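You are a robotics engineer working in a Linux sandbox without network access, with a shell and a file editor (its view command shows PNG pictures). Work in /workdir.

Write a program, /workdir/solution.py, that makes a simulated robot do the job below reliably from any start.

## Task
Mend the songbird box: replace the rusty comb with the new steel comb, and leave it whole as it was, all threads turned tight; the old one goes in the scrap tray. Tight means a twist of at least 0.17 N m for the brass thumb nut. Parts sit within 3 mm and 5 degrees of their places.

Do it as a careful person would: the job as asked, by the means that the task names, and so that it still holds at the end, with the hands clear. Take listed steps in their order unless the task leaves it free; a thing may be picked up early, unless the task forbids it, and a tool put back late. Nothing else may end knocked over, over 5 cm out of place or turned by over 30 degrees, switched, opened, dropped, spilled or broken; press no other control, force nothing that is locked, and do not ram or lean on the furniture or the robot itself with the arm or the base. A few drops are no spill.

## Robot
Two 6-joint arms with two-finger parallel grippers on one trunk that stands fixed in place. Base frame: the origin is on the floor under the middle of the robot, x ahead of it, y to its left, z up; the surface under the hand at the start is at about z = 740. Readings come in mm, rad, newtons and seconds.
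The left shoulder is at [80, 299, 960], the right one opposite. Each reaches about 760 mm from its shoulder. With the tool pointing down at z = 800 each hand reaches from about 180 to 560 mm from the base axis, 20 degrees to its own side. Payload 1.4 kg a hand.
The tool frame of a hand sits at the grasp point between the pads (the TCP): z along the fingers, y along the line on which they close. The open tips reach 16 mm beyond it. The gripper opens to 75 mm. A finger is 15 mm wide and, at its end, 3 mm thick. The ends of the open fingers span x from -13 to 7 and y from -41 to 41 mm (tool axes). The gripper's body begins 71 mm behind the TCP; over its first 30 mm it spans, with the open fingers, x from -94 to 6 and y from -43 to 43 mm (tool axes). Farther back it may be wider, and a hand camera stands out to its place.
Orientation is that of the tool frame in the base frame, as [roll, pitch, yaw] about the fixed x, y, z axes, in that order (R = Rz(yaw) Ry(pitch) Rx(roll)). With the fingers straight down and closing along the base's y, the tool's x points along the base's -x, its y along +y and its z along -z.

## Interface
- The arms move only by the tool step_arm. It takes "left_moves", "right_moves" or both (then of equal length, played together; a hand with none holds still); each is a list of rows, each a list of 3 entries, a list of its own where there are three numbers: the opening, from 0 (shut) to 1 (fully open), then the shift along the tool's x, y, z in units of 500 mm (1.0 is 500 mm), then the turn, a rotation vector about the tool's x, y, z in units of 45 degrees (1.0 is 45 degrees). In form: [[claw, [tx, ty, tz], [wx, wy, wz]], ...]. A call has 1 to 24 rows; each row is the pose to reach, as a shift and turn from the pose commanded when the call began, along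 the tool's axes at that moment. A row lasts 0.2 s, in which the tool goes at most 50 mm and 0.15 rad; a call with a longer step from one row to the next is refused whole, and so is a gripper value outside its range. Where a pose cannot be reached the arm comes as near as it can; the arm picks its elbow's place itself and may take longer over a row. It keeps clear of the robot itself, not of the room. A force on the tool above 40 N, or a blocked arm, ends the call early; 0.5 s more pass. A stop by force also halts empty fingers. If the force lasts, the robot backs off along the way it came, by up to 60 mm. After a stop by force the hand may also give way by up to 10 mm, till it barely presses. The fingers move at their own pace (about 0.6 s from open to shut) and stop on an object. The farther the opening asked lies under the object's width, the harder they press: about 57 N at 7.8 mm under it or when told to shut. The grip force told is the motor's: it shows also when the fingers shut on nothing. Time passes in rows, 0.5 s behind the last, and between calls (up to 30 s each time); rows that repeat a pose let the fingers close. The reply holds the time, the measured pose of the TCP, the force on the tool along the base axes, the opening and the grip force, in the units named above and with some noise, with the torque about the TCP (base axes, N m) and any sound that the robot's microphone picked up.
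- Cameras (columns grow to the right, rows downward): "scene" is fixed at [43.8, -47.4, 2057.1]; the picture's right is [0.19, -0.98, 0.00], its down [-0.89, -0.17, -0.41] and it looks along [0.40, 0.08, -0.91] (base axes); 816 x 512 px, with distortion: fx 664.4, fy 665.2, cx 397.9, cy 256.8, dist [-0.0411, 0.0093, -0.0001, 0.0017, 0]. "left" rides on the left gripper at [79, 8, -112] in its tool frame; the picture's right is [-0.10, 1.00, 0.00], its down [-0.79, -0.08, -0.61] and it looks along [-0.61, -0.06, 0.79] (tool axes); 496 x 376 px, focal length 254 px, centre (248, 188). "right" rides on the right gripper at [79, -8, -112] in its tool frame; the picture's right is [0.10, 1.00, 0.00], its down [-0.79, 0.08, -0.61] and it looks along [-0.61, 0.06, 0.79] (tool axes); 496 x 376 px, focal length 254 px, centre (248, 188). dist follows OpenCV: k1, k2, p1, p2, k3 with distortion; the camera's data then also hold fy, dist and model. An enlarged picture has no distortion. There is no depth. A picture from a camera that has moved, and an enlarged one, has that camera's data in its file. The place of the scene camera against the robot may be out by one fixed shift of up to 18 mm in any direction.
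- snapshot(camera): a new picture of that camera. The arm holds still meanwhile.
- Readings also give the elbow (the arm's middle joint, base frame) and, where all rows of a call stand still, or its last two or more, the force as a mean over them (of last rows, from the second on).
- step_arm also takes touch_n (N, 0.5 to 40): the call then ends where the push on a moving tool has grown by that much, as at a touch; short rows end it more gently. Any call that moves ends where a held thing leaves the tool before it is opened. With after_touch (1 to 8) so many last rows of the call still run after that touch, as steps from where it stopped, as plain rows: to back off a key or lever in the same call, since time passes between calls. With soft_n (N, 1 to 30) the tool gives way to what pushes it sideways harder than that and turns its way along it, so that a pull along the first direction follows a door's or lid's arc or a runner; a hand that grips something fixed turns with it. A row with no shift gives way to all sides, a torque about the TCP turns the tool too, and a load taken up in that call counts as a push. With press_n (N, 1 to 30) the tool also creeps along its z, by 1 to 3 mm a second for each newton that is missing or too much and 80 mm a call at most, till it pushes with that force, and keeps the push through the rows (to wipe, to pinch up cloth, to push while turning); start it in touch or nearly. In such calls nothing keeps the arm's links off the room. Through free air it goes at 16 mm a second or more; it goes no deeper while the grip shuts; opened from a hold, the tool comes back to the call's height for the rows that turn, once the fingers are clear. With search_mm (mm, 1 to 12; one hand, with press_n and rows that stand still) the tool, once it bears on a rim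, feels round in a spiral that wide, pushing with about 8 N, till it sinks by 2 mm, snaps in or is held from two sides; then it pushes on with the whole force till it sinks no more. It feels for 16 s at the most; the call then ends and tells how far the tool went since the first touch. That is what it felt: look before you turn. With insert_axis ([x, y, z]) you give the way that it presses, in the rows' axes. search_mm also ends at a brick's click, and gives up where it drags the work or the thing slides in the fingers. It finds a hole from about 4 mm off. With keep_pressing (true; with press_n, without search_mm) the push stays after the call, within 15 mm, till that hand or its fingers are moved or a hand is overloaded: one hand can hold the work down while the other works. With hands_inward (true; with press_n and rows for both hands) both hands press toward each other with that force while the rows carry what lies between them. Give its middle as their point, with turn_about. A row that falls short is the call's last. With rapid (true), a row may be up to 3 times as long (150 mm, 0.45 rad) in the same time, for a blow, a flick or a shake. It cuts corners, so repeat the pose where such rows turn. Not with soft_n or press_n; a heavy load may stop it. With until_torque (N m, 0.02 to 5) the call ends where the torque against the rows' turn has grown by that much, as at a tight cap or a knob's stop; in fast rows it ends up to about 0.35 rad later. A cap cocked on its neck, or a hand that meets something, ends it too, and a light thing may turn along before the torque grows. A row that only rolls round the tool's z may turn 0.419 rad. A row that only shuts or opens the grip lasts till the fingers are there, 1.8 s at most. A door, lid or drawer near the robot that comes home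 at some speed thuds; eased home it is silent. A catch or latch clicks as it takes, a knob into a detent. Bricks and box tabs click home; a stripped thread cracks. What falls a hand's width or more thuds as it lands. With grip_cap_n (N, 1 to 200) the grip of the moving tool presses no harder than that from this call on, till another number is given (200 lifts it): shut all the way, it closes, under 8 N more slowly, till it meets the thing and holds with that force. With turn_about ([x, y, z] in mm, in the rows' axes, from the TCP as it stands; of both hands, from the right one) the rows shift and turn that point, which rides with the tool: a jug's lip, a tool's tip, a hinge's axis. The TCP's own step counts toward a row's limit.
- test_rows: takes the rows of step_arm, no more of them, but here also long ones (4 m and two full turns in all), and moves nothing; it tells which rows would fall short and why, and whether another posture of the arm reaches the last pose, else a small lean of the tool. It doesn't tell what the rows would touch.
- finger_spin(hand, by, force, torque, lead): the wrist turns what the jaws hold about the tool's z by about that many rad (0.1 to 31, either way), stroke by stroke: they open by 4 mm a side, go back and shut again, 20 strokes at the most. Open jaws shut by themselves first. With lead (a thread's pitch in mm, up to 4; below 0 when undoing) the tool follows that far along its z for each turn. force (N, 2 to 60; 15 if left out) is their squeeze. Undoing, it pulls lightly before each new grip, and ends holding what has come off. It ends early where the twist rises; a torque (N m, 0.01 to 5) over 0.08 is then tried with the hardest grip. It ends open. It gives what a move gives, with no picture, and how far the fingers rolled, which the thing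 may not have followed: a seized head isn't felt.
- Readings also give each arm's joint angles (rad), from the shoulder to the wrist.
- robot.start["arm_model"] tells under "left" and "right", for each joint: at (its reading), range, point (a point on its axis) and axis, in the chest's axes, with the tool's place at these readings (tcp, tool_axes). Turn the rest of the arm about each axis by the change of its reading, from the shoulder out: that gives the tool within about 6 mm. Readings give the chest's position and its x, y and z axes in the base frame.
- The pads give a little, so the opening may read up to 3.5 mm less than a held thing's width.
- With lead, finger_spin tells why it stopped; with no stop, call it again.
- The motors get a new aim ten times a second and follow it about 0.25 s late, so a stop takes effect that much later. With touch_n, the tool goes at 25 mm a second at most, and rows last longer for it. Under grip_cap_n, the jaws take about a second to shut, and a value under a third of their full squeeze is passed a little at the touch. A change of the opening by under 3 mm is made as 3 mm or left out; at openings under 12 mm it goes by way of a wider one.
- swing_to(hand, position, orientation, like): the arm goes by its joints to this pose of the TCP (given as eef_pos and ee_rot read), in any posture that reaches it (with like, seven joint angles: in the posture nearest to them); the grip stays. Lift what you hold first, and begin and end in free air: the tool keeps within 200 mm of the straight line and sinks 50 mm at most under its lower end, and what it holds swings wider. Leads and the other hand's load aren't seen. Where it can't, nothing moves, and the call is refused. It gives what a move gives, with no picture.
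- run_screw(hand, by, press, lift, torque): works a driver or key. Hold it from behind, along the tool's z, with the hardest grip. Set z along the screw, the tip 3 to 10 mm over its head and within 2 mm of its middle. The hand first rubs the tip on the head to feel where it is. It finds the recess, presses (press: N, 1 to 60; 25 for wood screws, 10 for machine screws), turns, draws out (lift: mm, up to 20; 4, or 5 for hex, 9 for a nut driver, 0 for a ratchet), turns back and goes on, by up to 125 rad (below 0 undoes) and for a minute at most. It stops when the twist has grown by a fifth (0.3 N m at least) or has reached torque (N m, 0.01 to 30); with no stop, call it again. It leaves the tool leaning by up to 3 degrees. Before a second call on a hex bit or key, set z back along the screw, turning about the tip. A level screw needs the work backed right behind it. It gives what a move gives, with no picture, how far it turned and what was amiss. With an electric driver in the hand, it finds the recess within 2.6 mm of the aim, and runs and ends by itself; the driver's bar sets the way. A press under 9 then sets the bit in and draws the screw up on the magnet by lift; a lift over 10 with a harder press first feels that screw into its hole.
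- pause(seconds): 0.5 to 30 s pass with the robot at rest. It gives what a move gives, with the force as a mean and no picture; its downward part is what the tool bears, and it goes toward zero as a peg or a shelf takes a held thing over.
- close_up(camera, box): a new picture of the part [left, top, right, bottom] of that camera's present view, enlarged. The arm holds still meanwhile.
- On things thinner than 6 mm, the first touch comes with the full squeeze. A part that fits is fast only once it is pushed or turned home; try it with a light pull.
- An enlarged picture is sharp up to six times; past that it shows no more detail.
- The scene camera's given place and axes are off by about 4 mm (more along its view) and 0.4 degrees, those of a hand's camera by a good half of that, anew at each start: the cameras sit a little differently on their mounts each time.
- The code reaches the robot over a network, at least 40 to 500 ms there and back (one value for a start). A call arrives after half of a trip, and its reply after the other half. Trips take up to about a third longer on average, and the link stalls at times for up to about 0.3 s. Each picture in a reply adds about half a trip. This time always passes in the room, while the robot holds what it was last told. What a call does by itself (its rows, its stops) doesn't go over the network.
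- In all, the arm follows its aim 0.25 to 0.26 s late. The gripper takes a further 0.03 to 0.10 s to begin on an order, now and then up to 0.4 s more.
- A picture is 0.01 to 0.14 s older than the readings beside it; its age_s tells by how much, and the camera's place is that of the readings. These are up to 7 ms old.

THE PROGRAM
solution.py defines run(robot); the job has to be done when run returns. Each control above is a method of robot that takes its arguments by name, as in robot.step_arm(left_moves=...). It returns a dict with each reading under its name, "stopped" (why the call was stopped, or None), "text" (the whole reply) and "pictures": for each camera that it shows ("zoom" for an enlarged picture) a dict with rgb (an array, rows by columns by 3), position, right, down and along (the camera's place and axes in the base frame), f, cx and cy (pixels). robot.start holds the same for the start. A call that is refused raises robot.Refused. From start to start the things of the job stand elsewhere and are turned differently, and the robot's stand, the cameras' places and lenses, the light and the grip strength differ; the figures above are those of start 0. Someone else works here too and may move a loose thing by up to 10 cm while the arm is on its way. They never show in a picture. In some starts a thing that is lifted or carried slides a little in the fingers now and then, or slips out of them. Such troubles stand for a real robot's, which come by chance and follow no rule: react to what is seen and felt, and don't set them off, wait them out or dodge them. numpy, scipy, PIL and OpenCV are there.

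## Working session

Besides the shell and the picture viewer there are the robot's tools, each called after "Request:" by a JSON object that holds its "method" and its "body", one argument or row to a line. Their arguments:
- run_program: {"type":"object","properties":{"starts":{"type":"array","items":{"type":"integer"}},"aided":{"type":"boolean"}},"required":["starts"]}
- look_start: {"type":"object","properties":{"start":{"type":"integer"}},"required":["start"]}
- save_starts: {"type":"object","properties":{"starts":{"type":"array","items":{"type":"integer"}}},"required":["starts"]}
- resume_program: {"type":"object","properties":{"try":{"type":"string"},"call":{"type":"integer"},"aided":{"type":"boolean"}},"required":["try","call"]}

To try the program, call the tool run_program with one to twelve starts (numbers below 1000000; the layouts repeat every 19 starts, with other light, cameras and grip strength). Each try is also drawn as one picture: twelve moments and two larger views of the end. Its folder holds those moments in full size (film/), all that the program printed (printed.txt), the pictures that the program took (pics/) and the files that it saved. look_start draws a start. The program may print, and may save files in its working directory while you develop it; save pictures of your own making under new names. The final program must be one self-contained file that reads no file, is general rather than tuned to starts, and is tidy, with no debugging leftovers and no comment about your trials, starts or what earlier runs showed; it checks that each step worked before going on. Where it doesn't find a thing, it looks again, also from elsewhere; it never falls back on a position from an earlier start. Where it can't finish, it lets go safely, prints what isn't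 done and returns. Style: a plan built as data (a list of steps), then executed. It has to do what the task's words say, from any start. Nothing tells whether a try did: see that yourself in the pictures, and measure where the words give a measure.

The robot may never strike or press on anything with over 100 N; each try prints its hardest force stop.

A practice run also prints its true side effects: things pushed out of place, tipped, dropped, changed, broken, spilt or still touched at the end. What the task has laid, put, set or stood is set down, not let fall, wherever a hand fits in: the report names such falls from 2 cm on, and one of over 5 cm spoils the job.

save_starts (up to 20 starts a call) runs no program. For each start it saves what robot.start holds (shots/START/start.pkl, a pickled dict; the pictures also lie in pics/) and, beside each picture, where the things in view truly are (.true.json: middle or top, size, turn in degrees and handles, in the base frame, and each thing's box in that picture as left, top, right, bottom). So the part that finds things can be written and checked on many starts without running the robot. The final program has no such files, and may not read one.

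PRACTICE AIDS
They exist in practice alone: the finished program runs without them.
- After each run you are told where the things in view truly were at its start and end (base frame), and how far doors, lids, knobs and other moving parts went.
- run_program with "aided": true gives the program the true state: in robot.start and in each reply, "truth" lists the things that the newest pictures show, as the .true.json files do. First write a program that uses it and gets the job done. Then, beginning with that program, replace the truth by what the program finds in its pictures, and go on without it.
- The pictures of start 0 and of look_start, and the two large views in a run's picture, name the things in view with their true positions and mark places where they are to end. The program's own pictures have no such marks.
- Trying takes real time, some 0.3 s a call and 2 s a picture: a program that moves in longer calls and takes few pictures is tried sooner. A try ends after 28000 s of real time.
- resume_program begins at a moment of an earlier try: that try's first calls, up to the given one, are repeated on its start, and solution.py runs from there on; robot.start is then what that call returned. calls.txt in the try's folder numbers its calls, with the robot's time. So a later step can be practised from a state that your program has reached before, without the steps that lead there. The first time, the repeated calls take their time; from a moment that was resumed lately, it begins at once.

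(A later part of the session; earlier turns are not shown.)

```bash
cd /workdir; cat src/e_bench.py src/f_look.py
```

```text
# ---------------------------------------------------------------- moving among the things

NEAR_EDGE = 200.0
REACH = 690.0
STAND = Thing([Block((-200, -420, TABLE - 50), (160, 420, TABLE + 125))], 360)


def box_points(low, high, step=16):
    grid = np.meshgrid(*[np.linspace(a, b, int((b - a) / step) + 2) for a, b in zip(low, high)])
    return np.stack(grid, axis=-1).reshape(-1, 3)


def hand_points(width):
    """Points that fill the hand: fingers, body and camera."""
    fingers = [a + share * (b - a) for body in gripper_bodies(width)[:4] for a in body for b in body for share in (0, 0.4)]
    return np.vstack([np.unique(np.round(fingers), axis=0), box_points((-94, -45, -190), (6, 45, -71), 24),
                      box_points((6, -20, -150), (105, 36, -92), 20)])


def facing(hand):
    """The heading of a hand, as tool takes it."""
    return np.arctan2(-hand[0, 1], hand[1, 1]) / DEG


class Bench:
    """What is where, and how the left hand gets about between it all.

    Each thing is seated on the box, lying by itself, held or lost.
    """

    def __init__(self, robot):
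        self.robot, self.arm = robot, Arm(robot, "left")
        self.calibration, self.places = self.arm.calibration, self.arm.calibration.places
        self.shoulder = self.arm.kinematics.points[0, :2]
        self.seated = {name: part.seat for name, part in PARTS.items() if name != "steel comb"}
        self.lying, self.lost = set(), {}
        self.held, self.hold, self.pinch = None, None, None
        self.shunned, self.outlines = [], {}

    def where(self, name):
        return self.places["box"] @ self.seated[name] if name in self.seated else self.places[name]

    def known(self):
        return self.lying | set(self.seated if "box" in self.lying else ())

    def lose(self, name, point):
        self.lying.discard(name)
        self.seated.pop(name, None)
        self.lost[name] = point

    def over_box(self, point, margin=0.0):
        return "box" in self.lying and np.all(
            np.abs(apply(inv(self.places["box"]), point)[:2]) < THINGS["box"].high[:2] + margin)

    def box_levels(self):
        """The heights at which something that has fallen onto the box may lie."""
        return [94] if "cover" in self.seated else [30, 44, 58]

    def ceiling(self):
        """The height that the hand keeps above while a thing is lost."""
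        tops = [self.box_levels()[-1] + THINGS[name].high[2] + 25 for name, last in self.lost.items()
                if last is not None and self.over_box(last, 40)]
        return TABLE + (max([135] + tops) if self.lost else 0)

    def bearing(self, point):
        return np.arctan2(*(point[:2] - self.shoulder)[::-1]) / DEG

    def gap(self, points, ignore=()):
        """The least distance from the points to the things and to the robot's own stand."""
        return min([STAND.gap(pose(), points)]
                   + [THINGS[name].gap(self.where(name), points) for name in self.known() - set(ignore)])

    def cloud(self, hands, width):
        """Points that fill the hand at each of these poses."""
        if round(width) not in self.outlines:
            self.outlines[round(width)] = hand_points(width)
        return np.vstack([apply(hand, self.outlines[round(width)]) for hand in hands])

    def clearance(self, hands):
        """The least gap between the hand, with what it holds, at these poses and the table or the things on it."""
        points = self.cloud(hands, self.arm.opening)
        if self.held:
            load = box_points(PARTS[self.held].low, PARTS[self.held].high)
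            points = np.vstack([points, *[apply(hand @ self.hold, load) for hand in hands]])
        return min(self.gap(points), points[:, 2].min() - TABLE)

    def travel(self, goal):
        """Goes to a pose in free air, over whatever stands between; a long way leads over any loose part."""
        arm, kinematics = self.arm, self.arm.kinematics
        ends, least = [arm.T, goal], self.ceiling()
        if np.linalg.norm(ends[0][:2, 3] - goal[:2, 3]) > 80:
            tops = [PARTS[name].span(self.places[name])[1] for name in self.lying & set(PARTS)]
            least = max(least, max(tops, default=TABLE) + 30 + (PARTS[self.held].grip if self.held else 0))
        for height in np.linspace(max(min(T[2, 3] for T in ends), least), TABLE + 335, 18):
            tops = [arm.as_read(raised(T, max(0, height - T[2, 3]))) for T in ends]
            first, last = (kinematics.inverse(T, bend=0.6)[0] for T in tops)
            joints = np.linspace(first, last, int(np.abs((last - first) * [2, 2, 2, 1, 1, 1]).max() / 0.12) + 2)
            path = [kinematics.forward(q)[0] for q in joints]
            if self.clearance([T @ self.calibration.error(q) for T, q in zip(path, joints)]) > 22:
                break
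        arm.glide(path + [arm.as_read(goal)], pace=40)
        self.check()

    def check(self):
        """Raises where the last move lost what the hand held or was stopped."""
        arm, name = self.arm, self.held
        if name and arm.stopped:
            arm.send([arm.aim] * 3)
            arm.stopped = arm.stopped or "a move was cut short"
        if name and abs(arm.width - self.pinch.width) > 4:
            self.held = None
            self.lose(name, (arm.T @ self.hold)[:3, 3])
            raise Trouble(f"the {name} slipped out of the fingers")
        if arm.stopped:
            raise Trouble(f"the arm was stopped: {arm.stopped}")


# ---------------------------------------------------------------- seeing and finding

OUTLOOKS = [(560, 220, 480), (580, 440, 380), (560, -10, 400), (560, 240, 340), (380, 440, 380), (380, 220, 380),
            (380, 0, 380), (420, 600, 380)]
SHIFTED = spread((9, 9, 0), (0, 0, 6))
FLAT, ASKEW = spread((12, 12, 0.3), (0.05, 0.05, 6)), spread(4.5, 8)
SURE, LIKELY = 0.52, 0.45  # merits of a fit to a thing that is sought
SHOWS = 0.3  # share of its edges that a thing shows where it is expected


class Lookout(Bench):
    def shape(self, name, without=None):
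        """A thing's shape; the box's includes those of its parts that show."""
        if name != "box":
            return THINGS[name].shape
        outside = [n for n in self.seated if n in ("cover", "dome") or n == "bird" and "dome" not in self.seated]
        names, shape = (outside, BASE + POST) if "cover" in self.seated else (self.seated, BASE + POST + WORKS)
        return shape + [piece for n in names if n != without for piece in placed(PARTS[n].shape, self.seated[n])]

    def pictures(self, name, focus=None, radius=55):
        """Views of a thing: a close-up of a small one; of a large one the whole picture and a close-up of focus."""
        arm, thing = self.arm, THINGS[name]
        T, cov, _ = self.calibration.expect(name, arm.q, arm.reading)
        if thing.radius < 60:
            return [arm.close_up(apply(T, thing.middle), thing.radius + 6 + 2 * np.sqrt(cov[0, 0] + cov[1, 1]))]
        return [arm.view()] + ([] if focus is None else [arm.close_up(apply(T, focus), radius)])

    def sight(self, name, views, without=None):
        """Lays a thing's shape onto the views and, if it fits, corrects its place and the hand's."""
        arm = self.arm
        T, cov, H = self.calibration.expect(name, arm.q, arm.reading)
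        others = [(PARTS[self.held].shape, self.hold)] if self.held else []
        if without:
            others.append((PARTS[without].shape, T @ self.seated[without]))
        fit = Fit(views, self.shape(name, without), T, cov, others)
        if fit.share < 0.56:
            shifted = Fit(views, fit.shape, T, cov + SHIFTED, others)
            if shifted.share > max(0.5, fit.share + 0.1) and shifted.count > 0.6 * fit.count:
                self.calibration.loosen(name, SHIFTED)
                fit = shifted
        fit.good = fit.share > SHOWS and fit.count > 40
        if fit.good:
            self.calibration.learn(fit, H)
        return fit

    def expect_at_place(self, name, views):
        if not self.sight(name, views).good:
            self.lose(name, self.places[name][:3, 3])
            raise Trouble(f"the {name} is not where it was")

    def look_at(self, name):
        """Looks at a thing where it is, on the box or off it."""
        if name in self.seated:
            self.expect_at_place("box", self.pictures("box", apply(self.seated[name], (0, 0, PARTS[name].grip))))
        else:
            self.expect_at_place(name, self.pictures(name))

    def inspect(self, views=None):
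        """Measures how the held part sits in the fingers, which it may have slid in."""
        arm, part = self.arm, PARTS[self.held]
        views = views or [arm.view() if part.radius > 60 else arm.close_up(apply(self.hold, part.middle), part.radius + 8)]
        carry = adjoint(inv(self.hold) @ pose((0, 0, 10)))
        roll = spread(0, (0, 0, 4 if self.held == "bird" else 0))
        fit, slid, far = (Fit(views, part.shape, self.hold, carry @ cov @ carry.T + roll) for cov in (
            spread((0.8, 0.5, 0.8), 0.35), spread((3, 1, 3), (1.5, 5, 1.5)), spread((6, 1, 6), (2, 15, 2))))
        for other in (slid, far):
            if other.score > fit.score + 0.1 * other.count:
                fit = other
        if fit.share > SHOWS:
            self.hold = fit.T
        return fit

    def learn_camera(self):
        """Finds where the hand's camera sits from the outline of the fingers."""
        arm = self.arm
        arm.set_opening(45)
        views = [arm.view(bare=True), arm.view([160, 120, 336, 253], bare=True)]
        fit = Fit(views[:1], finger_outline(arm.width), np.eye(4), spread(2.5, 0.2))
        fit = Fit(views, finger_outline(arm.width), fit.T, spread(1.5, 0.2))
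        if fit.share < 0.45:
            raise Trouble("the hand's camera does not show the fingers")
        arm.mount = inv(fit.T) @ arm.mount
        return fit

    def view_from(self, target, distance, turn=0.0, pitch=20.0):
        """Goes where the camera shows the target clear of the fingers, as nearly as asked as the arm can."""
        options = [(abs(p - pitch) + abs(d - distance) / 5 + abs(t - turn) / 2, p, d, t) for p in range(0, 46, 5)
                   for d in distance * np.array([0.8, 1, 1.2, 1.5]) for t in {turn, turn / 2, 0}]
        for _, p, d, t in sorted(options):
            axes = tool((0, 0, 0), self.bearing(target) + t, p)[:3, :3]
            hand = pose(target - axes @ (d * np.array([-0.36, -0.06, 0.93]) + [79, 8, -112]), axes)
            if hand[0, 3] < 600 and hand[1, 3] > -130 and hand[2, 3] > self.ceiling() and self.arm.room(hand) > 0.05 \
                    and self.clearance([hand]) > 30:
                self.travel(hand)
                return True
        return False

    def scan(self, name, view, centre, on_box, tiles):
        """Scored poses of a thing that lies round centre, on the table or on the box, by the edges in the view."""
        thing, shape, back, tile = THINGS[name], self.shape(name), inv(self.arm.T), 130
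        rests = thing.rests[:1] if self.lost[name] is None else thing.rests
        heights = self.box_levels() if on_box else [6 * (name == "steel comb")]
        for index, height, rest in itertools.product(np.ndindex(tiles, tiles), heights, rests):
            middle = np.r_[centre[:2] + (np.array(index) - (tiles - 1) / 2) * tile, TABLE + height]
            scale = np.linalg.norm(apply(back, middle) - view.mount[:3, 3]) / view.f
            slack = max(thing.radius / 16, 1.3 * scale)
            steps = np.arange(-tile / 2, tile / 2, 1.4 * slack)
            spots = middle + np.stack(np.meshgrid(steps, steps, [0]), axis=-1).reshape(-1, 3)
            spots = spots[view.shows(view.pixels(apply(back, spots))) & (spots[:, 0] > NEAR_EDGE - 30)
                          & (np.linalg.norm(spots[:, :2] - self.shoulder, axis=1) < REACH)]
            period = thing.symmetry if abs(rest[2, 2]) > 0.9 else 360
            turns = int(period * DEG * thing.radius / (2 * slack)) + 1 if len(spots) else 0
            for yaw in np.linspace(-period / 2, period / 2, turns, endpoint=False):
                T = level(*spots.mean(axis=0), yaw) @ rest
                marks = Marks(view, shape, back @ T, (), 2 * slack / scale, whole=True)
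                value = marks.likeness(back @ T, (spots - spots.mean(axis=0)) @ T[:3, :3], round(2 * slack / scale) / 2)
                yield value.max(), level(*spots[value.argmax()], yaw) @ rest

    def guesses(self, name, view, centre, on_box, tiles, count):
        """The likeliest poses from a scan: at different places or, within one tile, also differently turned."""
        thing, found = THINGS[name], []
        for _, T in sorted(self.scan(name, view, centre, on_box, tiles), key=lambda row: -row[0]):
            apart = [(np.linalg.norm(apply(T, thing.middle) - apply(other, thing.middle)),
                      np.linalg.norm(rotvec(inv(T) @ other)) / DEG) for other in found]
            if len(found) < count and all(way > 40 if tiles > 1 else way > thing.radius / 4 or turn > 25 for way, turn in apart):
                found.append(T)
        return found

    def masked_view(self):
        """A picture in which the box and the parts whose places are known are blanked out."""
        back = inv(self.arm.T)
        hidden = [apply(back @ self.where(name), box_points(low, high, 999))
                  for name in self.known() - {"tray"} for low, high in THINGS[name].bulk]
        if self.held:
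            hidden.append(apply(self.hold, box_points(PARTS[self.held].low, PARTS[self.held].high, 999)))
        view = self.arm.view()
        view.blank([corners for corners in hidden if apply(inv(view.mount), corners)[:, 2].min() > 30])
        return view

    def plausible(self, name, T):
        """Whether a part at T would rest on the table or the box, and not be one of the others."""
        part = PARTS[name]
        lowest, middle = part.span(T)[0] - TABLE, apply(T, part.middle)
        if self.over_box(middle):
            rests = self.box_levels()[0] - 12 < lowest < self.box_levels()[-1] + 25
        else:
            rests = -7 < lowest < 14 and max(rest[2, :3] @ T[2, :3] for rest in part.rests) > np.cos(30 * DEG)
        return rests and all(
            np.linalg.norm(apply(self.where(other), PARTS[other].middle) - middle) > 0.6 * min(part.radius, PARTS[other].radius)
            for other in self.known() & set(PARTS))

    def identify(self, name, guess):
        """The best fit of a thing about the guess, in a close-up, or None. It stands flat unless it clearly doesn't."""
        arm, thing, fits = self.arm, THINGS[name], []
        middle = apply(guess, thing.middle)
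        on_box, seen = name in PARTS and self.over_box(middle), apply(inv(arm.T), middle)
        view = arm.close_up(seen, 1.2 * thing.radius + 25)
        coarse = view.reduced(max(1, int(thing.radius / 28 * view.f / np.linalg.norm(seen - view.mount[:3, 3]))))
        for T in self.guesses(name, coarse, middle, on_box, 1, 4 if self.lost[name] is None else 8):
            flat = lean(T) < 1 and not on_box and name != "steel comb"
            for cov in [FLAT] * flat + [ASKEW] * (name in PARTS):
                self.calibration.place(name, T, cov)
                fit = Fit([view], self.shape(name), *self.calibration.expect(name, arm.q, arm.reading)[:2])
                fit.supposed, fit.merit = (T, cov), fit.merit / thing.clarity - 0.07 * (flat and cov is ASKEW)
                log("    guess", cov is FLAT, txt(T), "->", txt(arm.T @ fit.T), f"{fit.merit:.2f} {fit.score:.0f}", fit.count) #dev
                if name not in PARTS or self.plausible(name, arm.T @ fit.T):
                    fits.append(fit)
        return max(fits, key=lambda fit: fit.merit, default=None)

    def second_look(self, name, T):
        """Goes nearer to what may be a lost thing, and to another side; gives the best fit there, if any."""
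        middle, last = apply(T, THINGS[name].middle), self.lost.pop(name)
        self.calibration.place(name, T, ASKEW)
        self.lying.add(name)
        try:
            there = self.view_from(middle, 190 + 1.1 * THINGS[name].radius, turn=25 if middle[1] < self.shoulder[1] else -25)
        finally:
            self.lose(name, last)
        return self.identify(name, T) if there else None

    def accept(self, name, fit, merit):
        """Notes a lost thing as found by this fit, if that has the merit."""
        if not fit or fit.merit < merit:
            return False
        self.calibration.place(name, *fit.supposed)
        if self.sight(name, fit.views).good:
            self.places[name] = raised(self.places[name], max(0.0, TABLE - THINGS[name].span(self.places[name])[0]))
            self.lying.add(name)
            del self.lost[name]
        return name in self.lying

    def outlooks(self, name, side):
        """Where to look for a thing, as (target, distance, turn): first where it was last or else on the given side."""
        last = self.lost[name]
        if last is None:
            order = sorted(OUTLOOKS, key=lambda outlook: (outlook[0] < 500, -side * outlook[1]))
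        else:
            order = [(*last[:2] + 45 * unit(last[:2] - self.shoulder), 400),
                     *sorted(OUTLOOKS, key=lambda outlook: np.linalg.norm(last[:2] - outlook[:2]))]
        outlooks = [(np.array([x, y, TABLE]), distance, 0) for x, y, distance in order]
        if name in PARTS and last is not None and self.over_box(last, 60):
            top = apply(self.places["box"], self.box_levels()[-1] * UP)
            outlooks[1:1] = [(top, 320, turn) for turn in (-50, 50)]
        return outlooks

    def find(self, name, side=0):
        """Searches for a thing; a likely fit is taken only after a second look."""
        arm, doubts = self.arm, []
        self.lost.setdefault(name, None)
        if not self.held:
            arm.opening = 0
        for target, distance, turn in self.outlooks(name, side):
            on_box, fits = target[2] > TABLE, []
            if self.view_from(target, distance, turn, pitch=np.interp(target[0], (300, 560), (5, 25))):
                view = arm.close_up(apply(inv(arm.T), target), 130) if on_box else self.masked_view()
                for guess in self.guesses(name, view, target, on_box, 2 if on_box else 5, 6):
                    fits += filter(None, [self.identify(name, guess)])
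                    if fits and fits[-1].merit > 0.6:
                        break
            best = max(fits, key=lambda fit: fit.merit, default=None)
            fit = best and best.merit > 0.36 and self.second_look(name, arm.T @ best.T)
            if self.accept(name, fit, SURE):
                return
            if fit and fit.merit > LIKELY - 0.05:
                doubts.append((fit.merit, len(doubts), arm.T @ fit.T))
        if not doubts or not self.accept(name, self.second_look(name, max(doubts)[2]), LIKELY):
            raise Trouble(f"the {name} is nowhere to be seen")

    def survey_box(self):
        """Looks at the box from several sides, which also shows how the hand is off its readings."""
        for turn, pitch in ((-40, 15), (10, 35), (55, 20)):
            self.view_from(apply(self.places["box"], (0, 0, 70)), 325, turn, pitch)
            self.look_at("box")
```

```bash
cd /workdir; cat src/g_handle.py
```

```text
# ---------------------------------------------------------------- taking and setting down

def most_upright(grasp):
    """The axes nearest to upright with which a hand at this grasp can set a part down."""
    slant = np.arccos(np.clip(-grasp[2, 2], -1, 1)) / DEG
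    if slant < 44:
        return np.eye(3)
    return rot((slant - 40) * DEG * unit(np.cross(grasp[:3, 2], -UP) + 1e-9 * Y))


class Handling(Lookout):
    def headroom(self, name, T, hand):
        """How far the hand must rise from this pose for its tips to be over a part at T."""
        return PARTS[name].span(T)[1] - apply(hand, TIP * UP)[2] + 2

    def approach(self, name, grasp, pinch=None):
        """Brings the open fingers down round a part, looking at it on the way."""
        arm, self.pinch = self.arm, pinch or PARTS[name].pinches[0]
        above = self.headroom(name, self.where(name), self.where(name) @ grasp)
        arm.opening = self.pinch.width + 13
        self.travel(raised(self.where(name) @ grasp, above + 35))
        self.look_at(name)
        for height, pace in ((above + 4, 15), (0, 8)):
            goal = raised(self.where(name) @ grasp, height)
            arm.go(raised(goal, arm.T[2, 3] - goal[2, 3]), goal, pace=pace)
            self.check()
            self.look_at(name)
        arm.settle(self.where(name) @ grasp, within=1.2)

    def grip(self, name):
        """Shuts the fingers on a part, again and higher up where they catch what it sits on."""
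        arm, width = self.arm, self.pinch.width
        arm.set_opening(0, grip_cap_n=PARTS[name].squeeze)
        for _ in range(2):
            if arm.width > width + 1.2:
                arm.set_opening(arm.width + 8)
                arm.glide([raised(arm.aim, 2.5)], pace=2.5, rest=2)
                arm.set_opening(0)
        if abs(arm.width - width) > 2.5:
            self.lose(name, self.where(name)[:3, 3])
            raise Trouble(f"the fingers missed the {name}")

    def carry(self, name, hand):
        """Notes that the part, gripped with the hand at that pose, is squared up by the pads and goes with them."""
        hold = inv(hand) @ self.where(name)
        point, axis = apply(hold, self.pinch.point), self.pinch.axis
        across = unit(Y - hold[1, 2] * hold[:3, 2]) if axis is None else hold[:3, :3] @ axis
        square = turning(across, np.sign(across[1]) * Y)
        self.held, self.hold = name, pose(point * [1, 0, 1], square) @ pose(-point) @ hold
        self.seated.pop(name, None)
        self.lying.discard(name)

    def lift(self, name, height):
        """Grips a part and lifts it straight up; the pull grows by steps till the part comes."""
        arm = self.arm
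        self.grip(name)
        start = arm.T
        for pull in range(12, 110, 8):
            arm.go(raised(start, pull), pace=4, rest=2)
            if arm.T[2, 3] - start[2, 3] > 7 or arm.stopped:
                break
        else:
            arm.go(start, pace=8)
            raise Trouble(f"the {name} does not come off")
        self.carry(name, start)
        self.check()
        arm.go(raised(start, max(height, arm.T[2, 3] - start[2, 3])), pace=8)
        self.check()
        self.inspect()

    def take_off(self, name):
        part = PARTS[name]
        self.approach(name, part.grasp(part.yaw, part.pitch, along=part.along))
        self.lift(name, part.free + 15)

    def usable(self, hand, width, ignore=(), room=0.1, gap=8):
        """Whether the hand can go straight down to this pose, within its reach and clear of the things around."""
        hands = [raised(hand, height) for height in (0, 15, 45)]
        points = self.cloud(hands, width)
        return points[:, 2].min() > TABLE - 1 and self.gap(points, ignore) > gap \
            and all(self.arm.room(T) > room for T in hands[::2])

    def choose_grasp(self, name, ignore=()):
        """The most natural way to take a part that lies on the table, or None."""
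        part, place = PARTS[name], self.where(name)
        bearing = self.bearing(place[:3, 3])
        turns = range(0, 360, 15) if part.symmetry == 0 else (0, 180)
        keeps_turn = name in ("steel comb", "bird", "cover", "bar", "dome")
        options = [(3 * abs(bank) + 4 * abs(skew) + abs(pitch - part.pitch) + abs(along - part.along)
                    + (70 * (turn != 0) if keeps_turn else abs(wrap(heading(place) + turn - bearing)) / 5),
                    part.yaw + turn + skew, pitch, bank, along)
                   for turn in turns for pitch in {part.pitch, 0, 22, 30, 36, 42} for bank in (0, -8, 8, -16, 16)
                   for skew in ((0, -15, 15, -30, 30) if name in ("bird", "cover") else (0,))
                   for along in ({part.along, -20, 0} if name.endswith(("comb", "bar")) else (0,))]
        for room, gap in ((0.12, 8), (0.02, 2)):
            for _, yaw, pitch, bank, along in sorted(options):
                grasp = part.grasp(yaw, pitch, bank, along)
                if abs(wrap(heading(place) + yaw - bearing)) < 140 \
                        and self.usable(place @ grasp, part.width + 13, [name, *ignore], room, gap):
                    return grasp
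        return None

    def righting_grasp(self, name):
        """The grasp and pinch for a part in any pose with which it can be set down most nearly upright."""
        part, place, options = PARTS[name], self.where(name), []
        for pinch in part.pinches:
            axes = [rot(a * DEG * UP) @ Y for a in range(0, 360, 15)] if pinch.axis is None else [pinch.axis, -pinch.axis]
            for (x, y, z), pitch, depth in itertools.product(axes @ place[:3, :3].T, (-38, -25, 0, 15, 30, 44), (8, 12)):
                if abs(z) < 0.65:
                    bank = np.arcsin(z) / DEG
                    hand = pinching(apply(place, pinch.point), np.arctan2(-x, y) / DEG, pitch, bank, depth)
                    left = lean(most_upright(inv(place) @ hand))
                    turn = abs(wrap(facing(hand) - self.bearing(place[:3, 3])))
                    cost = left + abs(bank) / 2 + abs(pitch - 15) / 8 + depth + turn / 30
                    options.append((cost, len(options), hand, pinch))
        for room, gap in ((0.1, 1.5), (0.02, 0.2)):
            for _, _, hand, pinch in sorted(options):
                if self.usable(hand, pinch.width + 13, (), room, gap):
                    return inv(place) @ hand, pinch
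        self.lose(name, place[:3, 3])
        raise Trouble(f"the {name} lies where the fingers can't take it")

    def stand_up(self, name):
        """Brings a part that has fallen over or onto the box upright on the table, a quarter turn at a time."""
        for _ in range(5):
            if lean(self.where(name)) < 25 and not self.over_box(apply(self.where(name), PARTS[name].middle)):
                return
            self.approach(name, *self.righting_grasp(name))
            self.lift(name, 25)
            self.set_down(self.parking())
        raise Trouble(f"the {name} does not stand up")

    def pick_up(self, name):
        """Takes a part from the table; another one that is in the hand's way is first put elsewhere."""
        self.stand_up(name)
        grasp = self.choose_grasp(name)
        if grasp is None:
            for other in sorted(self.lying & set(PARTS) - {name, "rusty comb"}):
                if self.choose_grasp(name, [other]) is not None and self.choose_grasp(other) is not None:
                    self.shunned.append(self.where(other)[:3, 3])
                    self.pick_up(other)
                    self.set_down(self.parking())
                    return self.pick_up(name)
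            self.lose(name, self.where(name)[:3, 3])
            raise Trouble(f"the {name} lies out of reach")
        self.approach(name, grasp)
        self.lift(name, 25)

    def lower(self, goal, lag=5.0, most=25.0):
        """Lowers the held part to the goal and on till something bears it; tells by how much it ends above it."""
        arm, hand = self.arm, goal @ inv(self.hold)
        for depth in np.arange(lag + 2, most + 1, 5):
            arm.go(raised(hand, -depth), pace=4, rest=2)
            self.check()
            if arm.T[2, 3] - hand[2, 3] + depth > lag:
                break
        return arm.T[2, 3] - hand[2, 3]

    def let_go(self):
        """Eases off the push, opens and rises clear; gives the pose where the part was left."""
        arm, name = self.arm, self.held
        arm.glide([raised(arm.reading, -1)], pace=5)
        left = arm.T @ self.hold
        arm.set_opening(self.pinch.width + 11)
        self.held = None
        arm.go(raised(arm.T, self.headroom(name, left, arm.T) + 12), pace=8)
        return left

    def set_down(self, spot):
        """Sets the held part down at a spot on a level surface, and sees how it lies there."""
        name = self.held
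        self.travel(raised(spot, 25) @ inv(self.hold))
        self.inspect()
        self.arm.go(raised(spot, 8) @ inv(self.hold), pace=8, rest=0)
        if self.lower(spot) > 9:
            self.shunned.append(spot[:3, 3])
            raise Trouble(f"something is in the way of the {name}")
        left = self.let_go()
        flat = PARTS[name].span(spot)[0] < TABLE + 1
        if flat and lean(spot) > 10:
            self.lose(name, apply(left, PARTS[name].middle))
            return self.find(name)
        self.lying.add(name)
        self.calibration.place(name, level(*left[:2, 3], TABLE if flat else TABLE + TRAY_FLOOR, heading(left)),
                               spread((4, 4, 0.2), (0.1, 0.1, 3)) if flat else spread((4, 4, 1), (1, 1, 3)))
        self.look_at(name)

    def lanes(self):
        """Points that the hand will sweep where it has to work low: at the comb's seat, the tray and the new comb."""
        old, new = PARTS["rusty comb"], PARTS["steel comb"]
        grasp = old.grasp(0, old.pitch, along=old.along)
        hands = [self.places["box"] @ old.seat @ grasp]
        if "rusty comb" in self.seated:
            hands += [self.tray_spot(inv(grasp)) @ grasp @ pose((0, side, 0)) for side in (-12, 12)]
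        if "steel comb" in self.lying:
            place = self.places["steel comb"]
            hands += [place @ new.grasp(turn, 40) for turn in (0, 180)
                      if abs(wrap(heading(place) + turn - self.bearing(place[:3, 3]))) < 110]
        return self.cloud(hands, 30)

    def parking(self, grasp=None):
        """A free spot for the held part, near the box and out of the hand's way; if it can, it allows the given grasp.

        A part that can't be stood upright as it is held is laid with its top where the hand can get over it.
        """
        part, lanes = PARTS[self.held], self.lanes()
        body, holds = box_points(part.low, part.high, 25), [inv(self.hold)] + ([] if grasp is None else [grasp])
        rest, options = part.resting(most_upright(holds[0])), []
        for x, y, turn in itertools.product(range(270, 471, 25), range(-60, 571, 30), range(-90, 91, 30)):
            point = np.array([x, y, TABLE])
            bearing = self.bearing(point)
            spot = level(*point, bearing + turn - facing(rest @ holds[0])) @ rest
            turns = [abs(wrap(facing(spot @ hand) - bearing)) for hand in holds]
            if max(turns) < 100 and all(np.linalg.norm(point - other) > 40 + part.radius for other in self.shunned):
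                far = np.linalg.norm(point[:2] - self.places["box"][:2, 3]) + max(0, 340 - x)
                outward = max(0, spot[:2, 2] @ unit(point[:2] - self.shoulder))
                options.append((far + sum(turns) + 300 * outward, len(options), spot))
        for margin in (45, 25, 10):
            for _, _, spot in sorted(options):
                points = apply(spot, body)
                if points[:, 0].min() > NEAR_EDGE and self.gap(points) > margin and part.gap(spot, lanes) > margin * 0.6 \
                        and all(self.usable(raised(spot @ hand, 6 * (lean(rest) > 1)), self.pinch.width + 13, room=0.15,
                                            gap=margin * 0.6) for hand in holds):
                    return spot
        if grasp is not None:
            return self.parking()
        raise Trouble(f"there is no room to put the {self.held} down")

    def tray_spot(self, hold):
        """The old comb's pose in the tray, its far end raised only if the hand can't reach otherwise."""
        part, middle = PARTS["rusty comb"], self.places["tray"][:3, 3]
        back = level(0, 0, 0, -facing(inv(hold))) @ pose((0, -part.middle[1], 0))
        heel = pose((part.low[0], 0, 0))
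        for tilt, short, turn in itertools.product(range(0, 33, 4), (0, 10), (0, -15, 15, -30, 30)):
            spot = level(*middle[:2], TABLE + TRAY_FLOOR, self.bearing(middle) + turn) @ pose((-short, 0, 0)) \
                @ heel @ pose(axes=rot([0, -tilt * DEG, 0])) @ inv(heel) @ back
            if self.usable(spot @ inv(hold), part.width + 11, ["tray"], room=0.01):
                return spot
        raise Trouble("the tray is out of reach")
```

```bash
cd /workdir; cat src/h_fit.py src/y_plan.py
```

```text
# ---------------------------------------------------------------- fitting parts on the box

ASIDE = [(0, 0), (0, 0), (-1.2, 0), (1.2, 0), (0, -1.2), (0, 1.2), (0, 0), (-2.4, 0), (2.4, 0), (0, -2.4), (0, 2.4)]


class Fitting(Handling):
    def height_over(self, seat):
        return (inv(self.places["box"] @ seat) @ self.arm.T @ self.hold)[2, 3]

    def hand_over(self, seat, height):
        return raised(self.places["box"] @ seat, height) @ inv(self.hold)

    def seat_for_held(self, yaw=None):
        """The held part's seat; a round part's is turned so that the hand faces along yaw."""
        part = PARTS[self.held]
        turn = (part.yaw if yaw is None else yaw) - facing(inv(self.hold))
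        return part.seat @ level(0, 0, 0, 0 if part.symmetry else turn)

    def held_handily(self):
        """Whether the held part can go on the box as it is gripped."""
        part, seat = PARTS[self.held], self.seat_for_held()
        hand = seat @ inv(self.hold)
        bank, pitch = np.arcsin(abs(hand[2, 1])) / DEG, np.arcsin(-hand[2, 0]) / DEG
        return abs(wrap(facing(hand) - part.yaw)) < 20 and bank < 10 and abs(pitch - part.pitch) < 12 \
            and all(self.arm.room(self.hand_over(seat, height)) > 0.05 for height in (0, part.free + 16))

    def line_up(self, seat):
        """Measures the box and the held part in the same pictures; the cover hides the box."""
        part = PARTS[self.held]
        if self.held == "cover":
            self.inspect()
            return
        views = self.pictures("box", apply(seat, (0, 0, part.entry)), min(part.radius + 12, 60))
        self.inspect(views)
        self.expect_at_place("box", views)

    def peer_round(self, seat):
        """Measures the box from both sides of the held cover."""
        for side in (-1, 1):
            self.travel(self.hand_over(pose((-70, 175 * side, 0)) @ seat, PARTS["cover"].free))
            self.expect_at_place("box", [self.arm.view()])

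    def feel_down(self, seat, depth):
        """Lowers the held part till it catches or is within depth of its seat; tells whether it got there."""
        part, height, last = PARTS[self.held], self.height_over(seat), np.inf
        while depth < height < last - 1:
            self.arm.go(self.hand_over(seat, min(height, part.entry) - 9), pace=2.5, rest=2)
            self.check()
            height, last = self.height_over(seat), height
            log(f"    height {height:.1f}") #dev
        return height <= depth

    def thread_on(self, seat, depth):
        """Brings the held part onto what takes it, to within depth of its seat; where it catches, it is tried aside."""
        arm, part = self.arm, PARTS[self.held]
        if self.held == "cover":
            self.peer_round(seat)
        self.travel(self.hand_over(seat, part.free + 16))
        self.line_up(seat)
        for x, y in ASIDE:
            aim = pose((x, y, 0)) @ seat
            arm.go(self.hand_over(aim, part.entry + 6), pace=8)
            self.check()
            self.line_up(seat)
            arm.settle(self.hand_over(aim, part.entry + 3), within=0.6)
            log("    peck", x, y, (inv(self.places["box"]) @ arm.T @ self.hold)[:2, 3] - seat[:2, 3]) #dev
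            if self.feel_down(aim, depth):
                return
        raise Trouble(f"the {self.held} does not go on")

    def snap_home(self, seat):
        """Pushes the held part ever harder till it is heard to take."""
        arm = self.arm
        for push in range(8, 125, 6):
            arm.go(self.hand_over(seat, -push), pace=3, rest=2)
            if re.search("snap|click", arm.text):
                return
            self.check()
            if arm.force[2] > 33:
                break
        arm.go(self.hand_over(seat, 0), pace=6)
        raise Trouble(f"the {self.held} does not click home")

    def gauge(self, name, cov, share=SHOWS):
        """Measures a part on the box; gives its pose beside its seat, or None if it doesn't show there."""
        part, seat = PARTS[name], self.seated[name]
        views = self.pictures("box", apply(seat, part.middle), np.clip(part.radius + 12, 45, 60))
        box = self.sight("box", views, without=name)
        fit = Fit(views, part.shape, box.T @ seat, cov, [(self.shape("box", name), box.T)])
        log(f"    gauge {name} share {fit.share:.2f} n {fit.count}", as_nudge(inv(box.T @ seat) @ fit.T) / SIX) #dev
        return inv(box.T @ seat) @ fit.T if box.good and fit.share > share and fit.count > 40 else None

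    def check_seat(self, name):
        """Sees that a part sits in its place, from a second side if it doesn't seem to."""
        part, seat = PARTS[name], self.seated[name]
        for turn in (None, -20, 35):
            if turn:
                self.view_from(apply(self.where(name), part.middle), 170 + 1.2 * part.radius, turn, 25)
            off = self.gauge(name, spread((1.2, 1.2, 2), (1, 1, 3)))
            if off is not None and np.linalg.norm(off[:3, 3]) < 2.5 and lean(off) < 2.5 \
                    and (abs(heading(off)) < 3.5 or not part.symmetry):
                return
        if off is None:
            self.lose(name, self.where(name)[:3, 3])
        else:
            self.seated[name] = seat @ off
        raise Trouble(f"the {name} does not sit in its place")

    def seen_on_box(self, name):
        """Looks whether a part that was lost close to its seat is there, or has stuck on its way down."""
        part, last = PARTS[name], self.lost[name]
        seat = raised(part.seat, min(part.entry / 2, 5))
        if last is None or np.linalg.norm((self.places["box"] @ seat)[:2, 3] - last[:2]) > 40:
            return False
        self.seated[name] = seat
        self.view_from(apply(self.where(name), part.middle), 170 + 1.2 * part.radius, -20, 25)
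        off = self.gauge(name, spread((1.5, 1.5, max(3, part.entry / 3)), (3, 3, 6)), share=0.45)
        if off is None:
            self.lose(name, last)
        else:
            self.seated[name] = seat @ off
            del self.lost[name]
        return off is not None

    # ------------------------------------------------------------ the nuts

    def nut_pose(self, name, yaw, rise=0.0):
        part = PARTS[name]
        return raised(self.places["box"] @ self.seated.get(name, part.seat) @ part.grasp(yaw, part.pitch), rise)

    def nut_height(self, name):
        return self.seated[name][2, 3] - PARTS[name].seat[2, 3]

    def swing(self, name):
        """The widest range of headings through which the hand can turn a nut."""
        yaws = [yaw for yaw in range(-100, 91, 5) if self.arm.room(self.nut_pose(name, yaw)) > 0.13]
        if len(yaws) < 12:
            raise Trouble(f"the {name} is out of reach")
        return yaws[0], yaws[-1]

    def arc(self, name, start, end, step, rise=0.0):
        """The rows that turn the hand about a nut's axis; the last is repeated."""
        shares = [*np.linspace(0, 1, int(abs(end - start) / step) + 2)[1:], 1]
        return [self.arm.as_read(self.nut_pose(name, start + share * (end - start), rise * share)) for share in shares]

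    def gauge_nut(self, name):
        """Corrects the height of a nut on its stud, as reckoned from its turns, by a picture."""
        off = self.gauge(name, spread((0.2, 0.2, 1.2), 0.1))
        if off is not None:
            self.seated[name] = raised(self.seated[name], off[2, 3])
        log(f"    nut height {self.nut_height(name):.2f}") #dev

    def reach_round(self, name, start):
        """Sets the open fingers round a nut, facing along start."""
        part = PARTS[name]
        self.approach(name, part.grasp(0, part.pitch))
        for here, there in ((0, -start), (-start, start)) if start < 0 else ((0, start),):
            self.arm.send(self.arc(name, here, np.clip(there, *self.swing(name)), 20), rapid=True)
            self.gauge_nut(name)

    def swing_back(self, name, here, start):
        """Lets go of a nut and turns the hand back for the next stroke."""
        rows = [self.arm.as_read(self.nut_pose(name, here))] * 2 + self.arc(name, here, start, 24)
        self.arm.send(rows, [0] + [PARTS[name].width + 11] * (len(rows) - 1), rapid=True)
        self.check()

    def draw_off(self, name):
        """Pulls lightly at the gripped nut, and lifts it off its stud if it is free."""
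        arm, low = self.arm, self.arm.T
        arm.go(raised(low, 13), pace=6, rest=2)
        if arm.T[2, 3] - low[2, 3] > 3.5:
            self.carry(name, low)
            arm.go(raised(low, 25), pace=8)
            self.check()
            self.inspect()
        return self.held == name

    def unscrew(self, name):
        """Turns a nut off stroke by stroke; near the thread's end it is tried with a pull after each."""
        arm, (start, end) = self.arm, self.swing(name)
        rise = THREAD_PITCH * (end - start) / 360
        self.reach_round(name, start)
        for count in range(int(9 / rise)):
            self.grip(name)
            yaw = end if count or self.nut_height(name) < LOOSE else start
            if yaw == end:
                arm.send(self.arc(name, start, end, 10, rise), rapid=True)
                self.check()
                self.seated[name] = raised(self.seated[name], rise)
            loose = self.nut_height(name) >= LOOSE
            if loose and self.draw_off(name):
                return
            self.swing_back(name, yaw, start)
            if loose or count % 3 == 0:
                self.gauge_nut(name)
        raise Trouble(f"the {name} does not come off")

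    def start_nut(self):
        """Sets the held nut on its stud and gives it a first turn."""
        arm, name, part = self.arm, self.held, PARTS[self.held]
        end, start = self.swing(name)
        seat = self.seat_for_held(start)
        self.thread_on(seat, 7.5)
        self.lower(self.places["box"] @ raised(seat, 4.5))
        turn = [arm.as_read(self.hand_over(seat @ level(0, 0, 0, a), 0)) for a in np.linspace(0, end - start, 20)]
        arm.send(turn + turn[-1:], rapid=True, until_torque=0.25)
        height, here = self.height_over(seat), facing(inv(self.places["box"]) @ arm.T)
        self.held, self.seated[name] = None, raised(part.seat, np.clip(height, 4, 5))
        self.swing_back(name, here, start)

    def wind(self, name, start, end):
        """One stroke down the thread, which ends early where the nut resists; gives the heading that it got to."""
        arm = self.arm
        self.grip(name)
        arm.send(self.arc(name, start, end, 10, THREAD_PITCH * (end - start) / 360), rapid=True, until_torque=0.2)
        yaw = facing(inv(self.places["box"]) @ arm.T)
        self.seated[name] = raised(self.seated[name], THREAD_PITCH * (yaw - start) / 360)
        return yaw

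    def tighten(self, name, yaw, end, drag):
        """Twists a nut up step by step; gives the heading that it got to and the twist beyond the wrist's drag."""
        twist = 0.0
        while yaw > end + 4 and twist < TIGHT:
            yaw -= 6
            self.arm.glide([self.arm.as_read(self.nut_pose(name, yaw))], rest=3)
            self.check()
            twist = max(twist, self.arm.torque[2] - drag)
        return yaw, twist

    def run_down(self, name):
        """Turns a nut that is on its stud down till it is tight, or as tight as the pads can make it."""
        arm, (end, start), drags, stalls = self.arm, self.swing(name), [0.05], 0
        for count in range(int(8 * 360 / THREAD_PITCH / (start - end))):
            if count % 3 == 0 or stalls:
                self.gauge_nut(name)
            yaw, twist = self.wind(name, start, end), 0.0
            if "torque" not in (arm.stopped or ""):
                drags.append(arm.torque[2])
            else:
                stalls += 1
                if self.nut_height(name) < DOWN:
                    yaw, twist = self.tighten(name, yaw, end, max(0.05, np.median(drags)))
            done = twist >= (TIGHT if stalls < 3 else TIGHT_ENOUGH)
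            self.swing_back(name, yaw, yaw if done else start)
            if done:
                self.gauge_nut(name)
                if self.nut_height(name) < DOWN:
                    arm.go(raised(arm.T, 30), pace=8)
                    return
            if done or stalls > 4:
                break
        self.cocked.add(name)
        raise Trouble(f"the {name} does not run down its thread")


# ---------------------------------------------------------------- the job

class Job(Fitting):
    """The steps of the job. Each can be begun again from wherever a trouble left it."""

    def __init__(self, robot):
        super().__init__(robot)
        self.cocked = set()

    def get_ready(self):
        Arm(self.robot, "right").go(tool((280, -330, 1000)))
        self.arm.go(tool((300, 400, 1000)), tool((300, 420, 900), 50))
        self.learn_camera()
        self.arm.go(tool((300, 400, 1000)))

    def locate(self, name, side):
        if name not in self.lying:
            self.find(name, side)
        if name == "box":
            self.survey_box()

    def fetch(self, name):
        if name in self.lying:
            self.pick_up(name)
        elif name in self.seated:
            (self.unscrew if name.endswith("nut") else self.take_off)(name)

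    def put_aside(self, name):
        self.fetch(name)
        self.set_down(self.parking())

    def in_tray(self, name):
        return name in self.lying and np.all(
            np.abs(apply(inv(self.places["tray"]) @ self.where(name), PARTS[name].middle)) < (35, 28, 17))

    def scrap(self, name):
        if self.in_tray(name):
            return
        self.fetch(name)
        self.view_from(self.places["tray"][:3, 3], 270, turn=25, pitch=28)
        self.look_at("tray")
        self.travel(raised(self.tray_spot(self.hold), 45) @ inv(self.hold))
        self.look_at("tray")
        self.set_down(self.tray_spot(self.hold))
        if not self.in_tray(name):
            raise Trouble(f"the {name} is not in the tray")

    def fetch_to_fit(self, name):
        """Takes a part, and takes it anew from the table if the first grip doesn't suit the box."""
        part = PARTS[name]
        self.fetch(name)
        for _ in range(3):
            if not self.held_handily():
                self.set_down(self.parking(part.grasp(part.yaw, part.pitch)))
                self.pick_up(name)

    def put_on(self, name):
        self.fetch_to_fit(name)
        seat = self.seat_for_held()
        if name == "bird":
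            self.thread_on(seat, 6)
            self.snap_home(seat)
        else:
            self.thread_on(seat, 2.8)
            height = self.lower(self.places["box"] @ seat)
            if name in ("cover", "dome"):
                self.arm.settle(self.hand_over(seat, height), within=0.7)
        self.let_go()
        self.seated[name] = seat
        self.check_seat(name)

    def screw_on(self, name):
        if name in self.seated and name not in self.cocked:
            self.reach_round(name, self.swing(name)[1])
        else:
            self.fetch_to_fit(name)
            self.cocked.discard(name)
            self.start_nut()
        self.run_down(name)

    def withdraw(self):
        self.travel(tool((300, 400, 1000)))

    def get_clear(self):
        """Brings the hand straight up out of whatever it was at, with what it holds or else open."""
        arm = self.arm
        if not self.held:
            arm.glide([arm.reading], pace=6)
            arm.set_opening(min(FULL_OPENING, max(arm.width, 17) + 11))
        rise = 15 + (PARTS[self.held].free if self.held else 45)
        if arm.T[2, 3] < TABLE + 260:
            arm.go(raised(arm.T, rise), pace=8)

    def recover(self, afresh):
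        """Gets clear and finds what is lost; to begin afresh, it also puts down what it holds."""
        self.get_clear()
        for name in sorted(self.lost, key=list(THINGS).index):
            if name not in PARTS or not self.seen_on_box(name):
                self.find(name)
        if afresh and self.held:
            self.set_down(self.parking())

    def stand_down(self):
        """Puts down what the hand holds and takes the hand away."""
        for action in (self.get_clear, lambda: self.held and self.set_down(self.parking()), self.withdraw):
            with contextlib.suppress(Trouble, self.robot.Refused):
                action()


PLAN = [
    ("get the arms and the hand's camera ready", Job.get_ready),
    *[(f"find the {name}", Job.locate, name, side) for name, side in (("box", 0), ("steel comb", 1), ("tray", -1))],
    *[(f"take the {name} off", Job.put_aside, name) for name in ("dome", "bird", "cover", "near nut", "far nut", "bar")],
    ("put the rusty comb in the scrap tray", Job.scrap, "rusty comb"),
    *[(f"put the {name} on", Job.put_on, name) for name in ("steel comb", "bar")],
    *[(f"turn the {name} on tight", Job.screw_on, name) for name in ("far nut", "near nut")],
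    *[(f"put the {name} on", Job.put_on, name) for name in ("cover", "bird", "dome")],
    ("take the hand clear", Job.withdraw),
]
ATTEMPTS = 6


def attempt(job, text, action, *arguments):
    """Does one step, again after a trouble; tells whether it was done."""
    for count in range(ATTEMPTS):
        try:
            if count:
                job.recover(afresh=count > 1)
            action(job, *arguments)
            return True
        except (Trouble, job.robot.Refused) as trouble:
            print(f"{text}: {trouble}")
            log("!! TROUBLE", text, trouble) #dev
    return False


def run(robot):
    job = Job(robot)
    for index, step in enumerate(PLAN):
        if not attempt(job, *step):
            job.stand_down()
            print("Not done:", "; ".join(text for text, *_ in PLAN[index:]))
            return
    print("The box is mended and whole, and the rusty comb lies in the scrap tray.")
```

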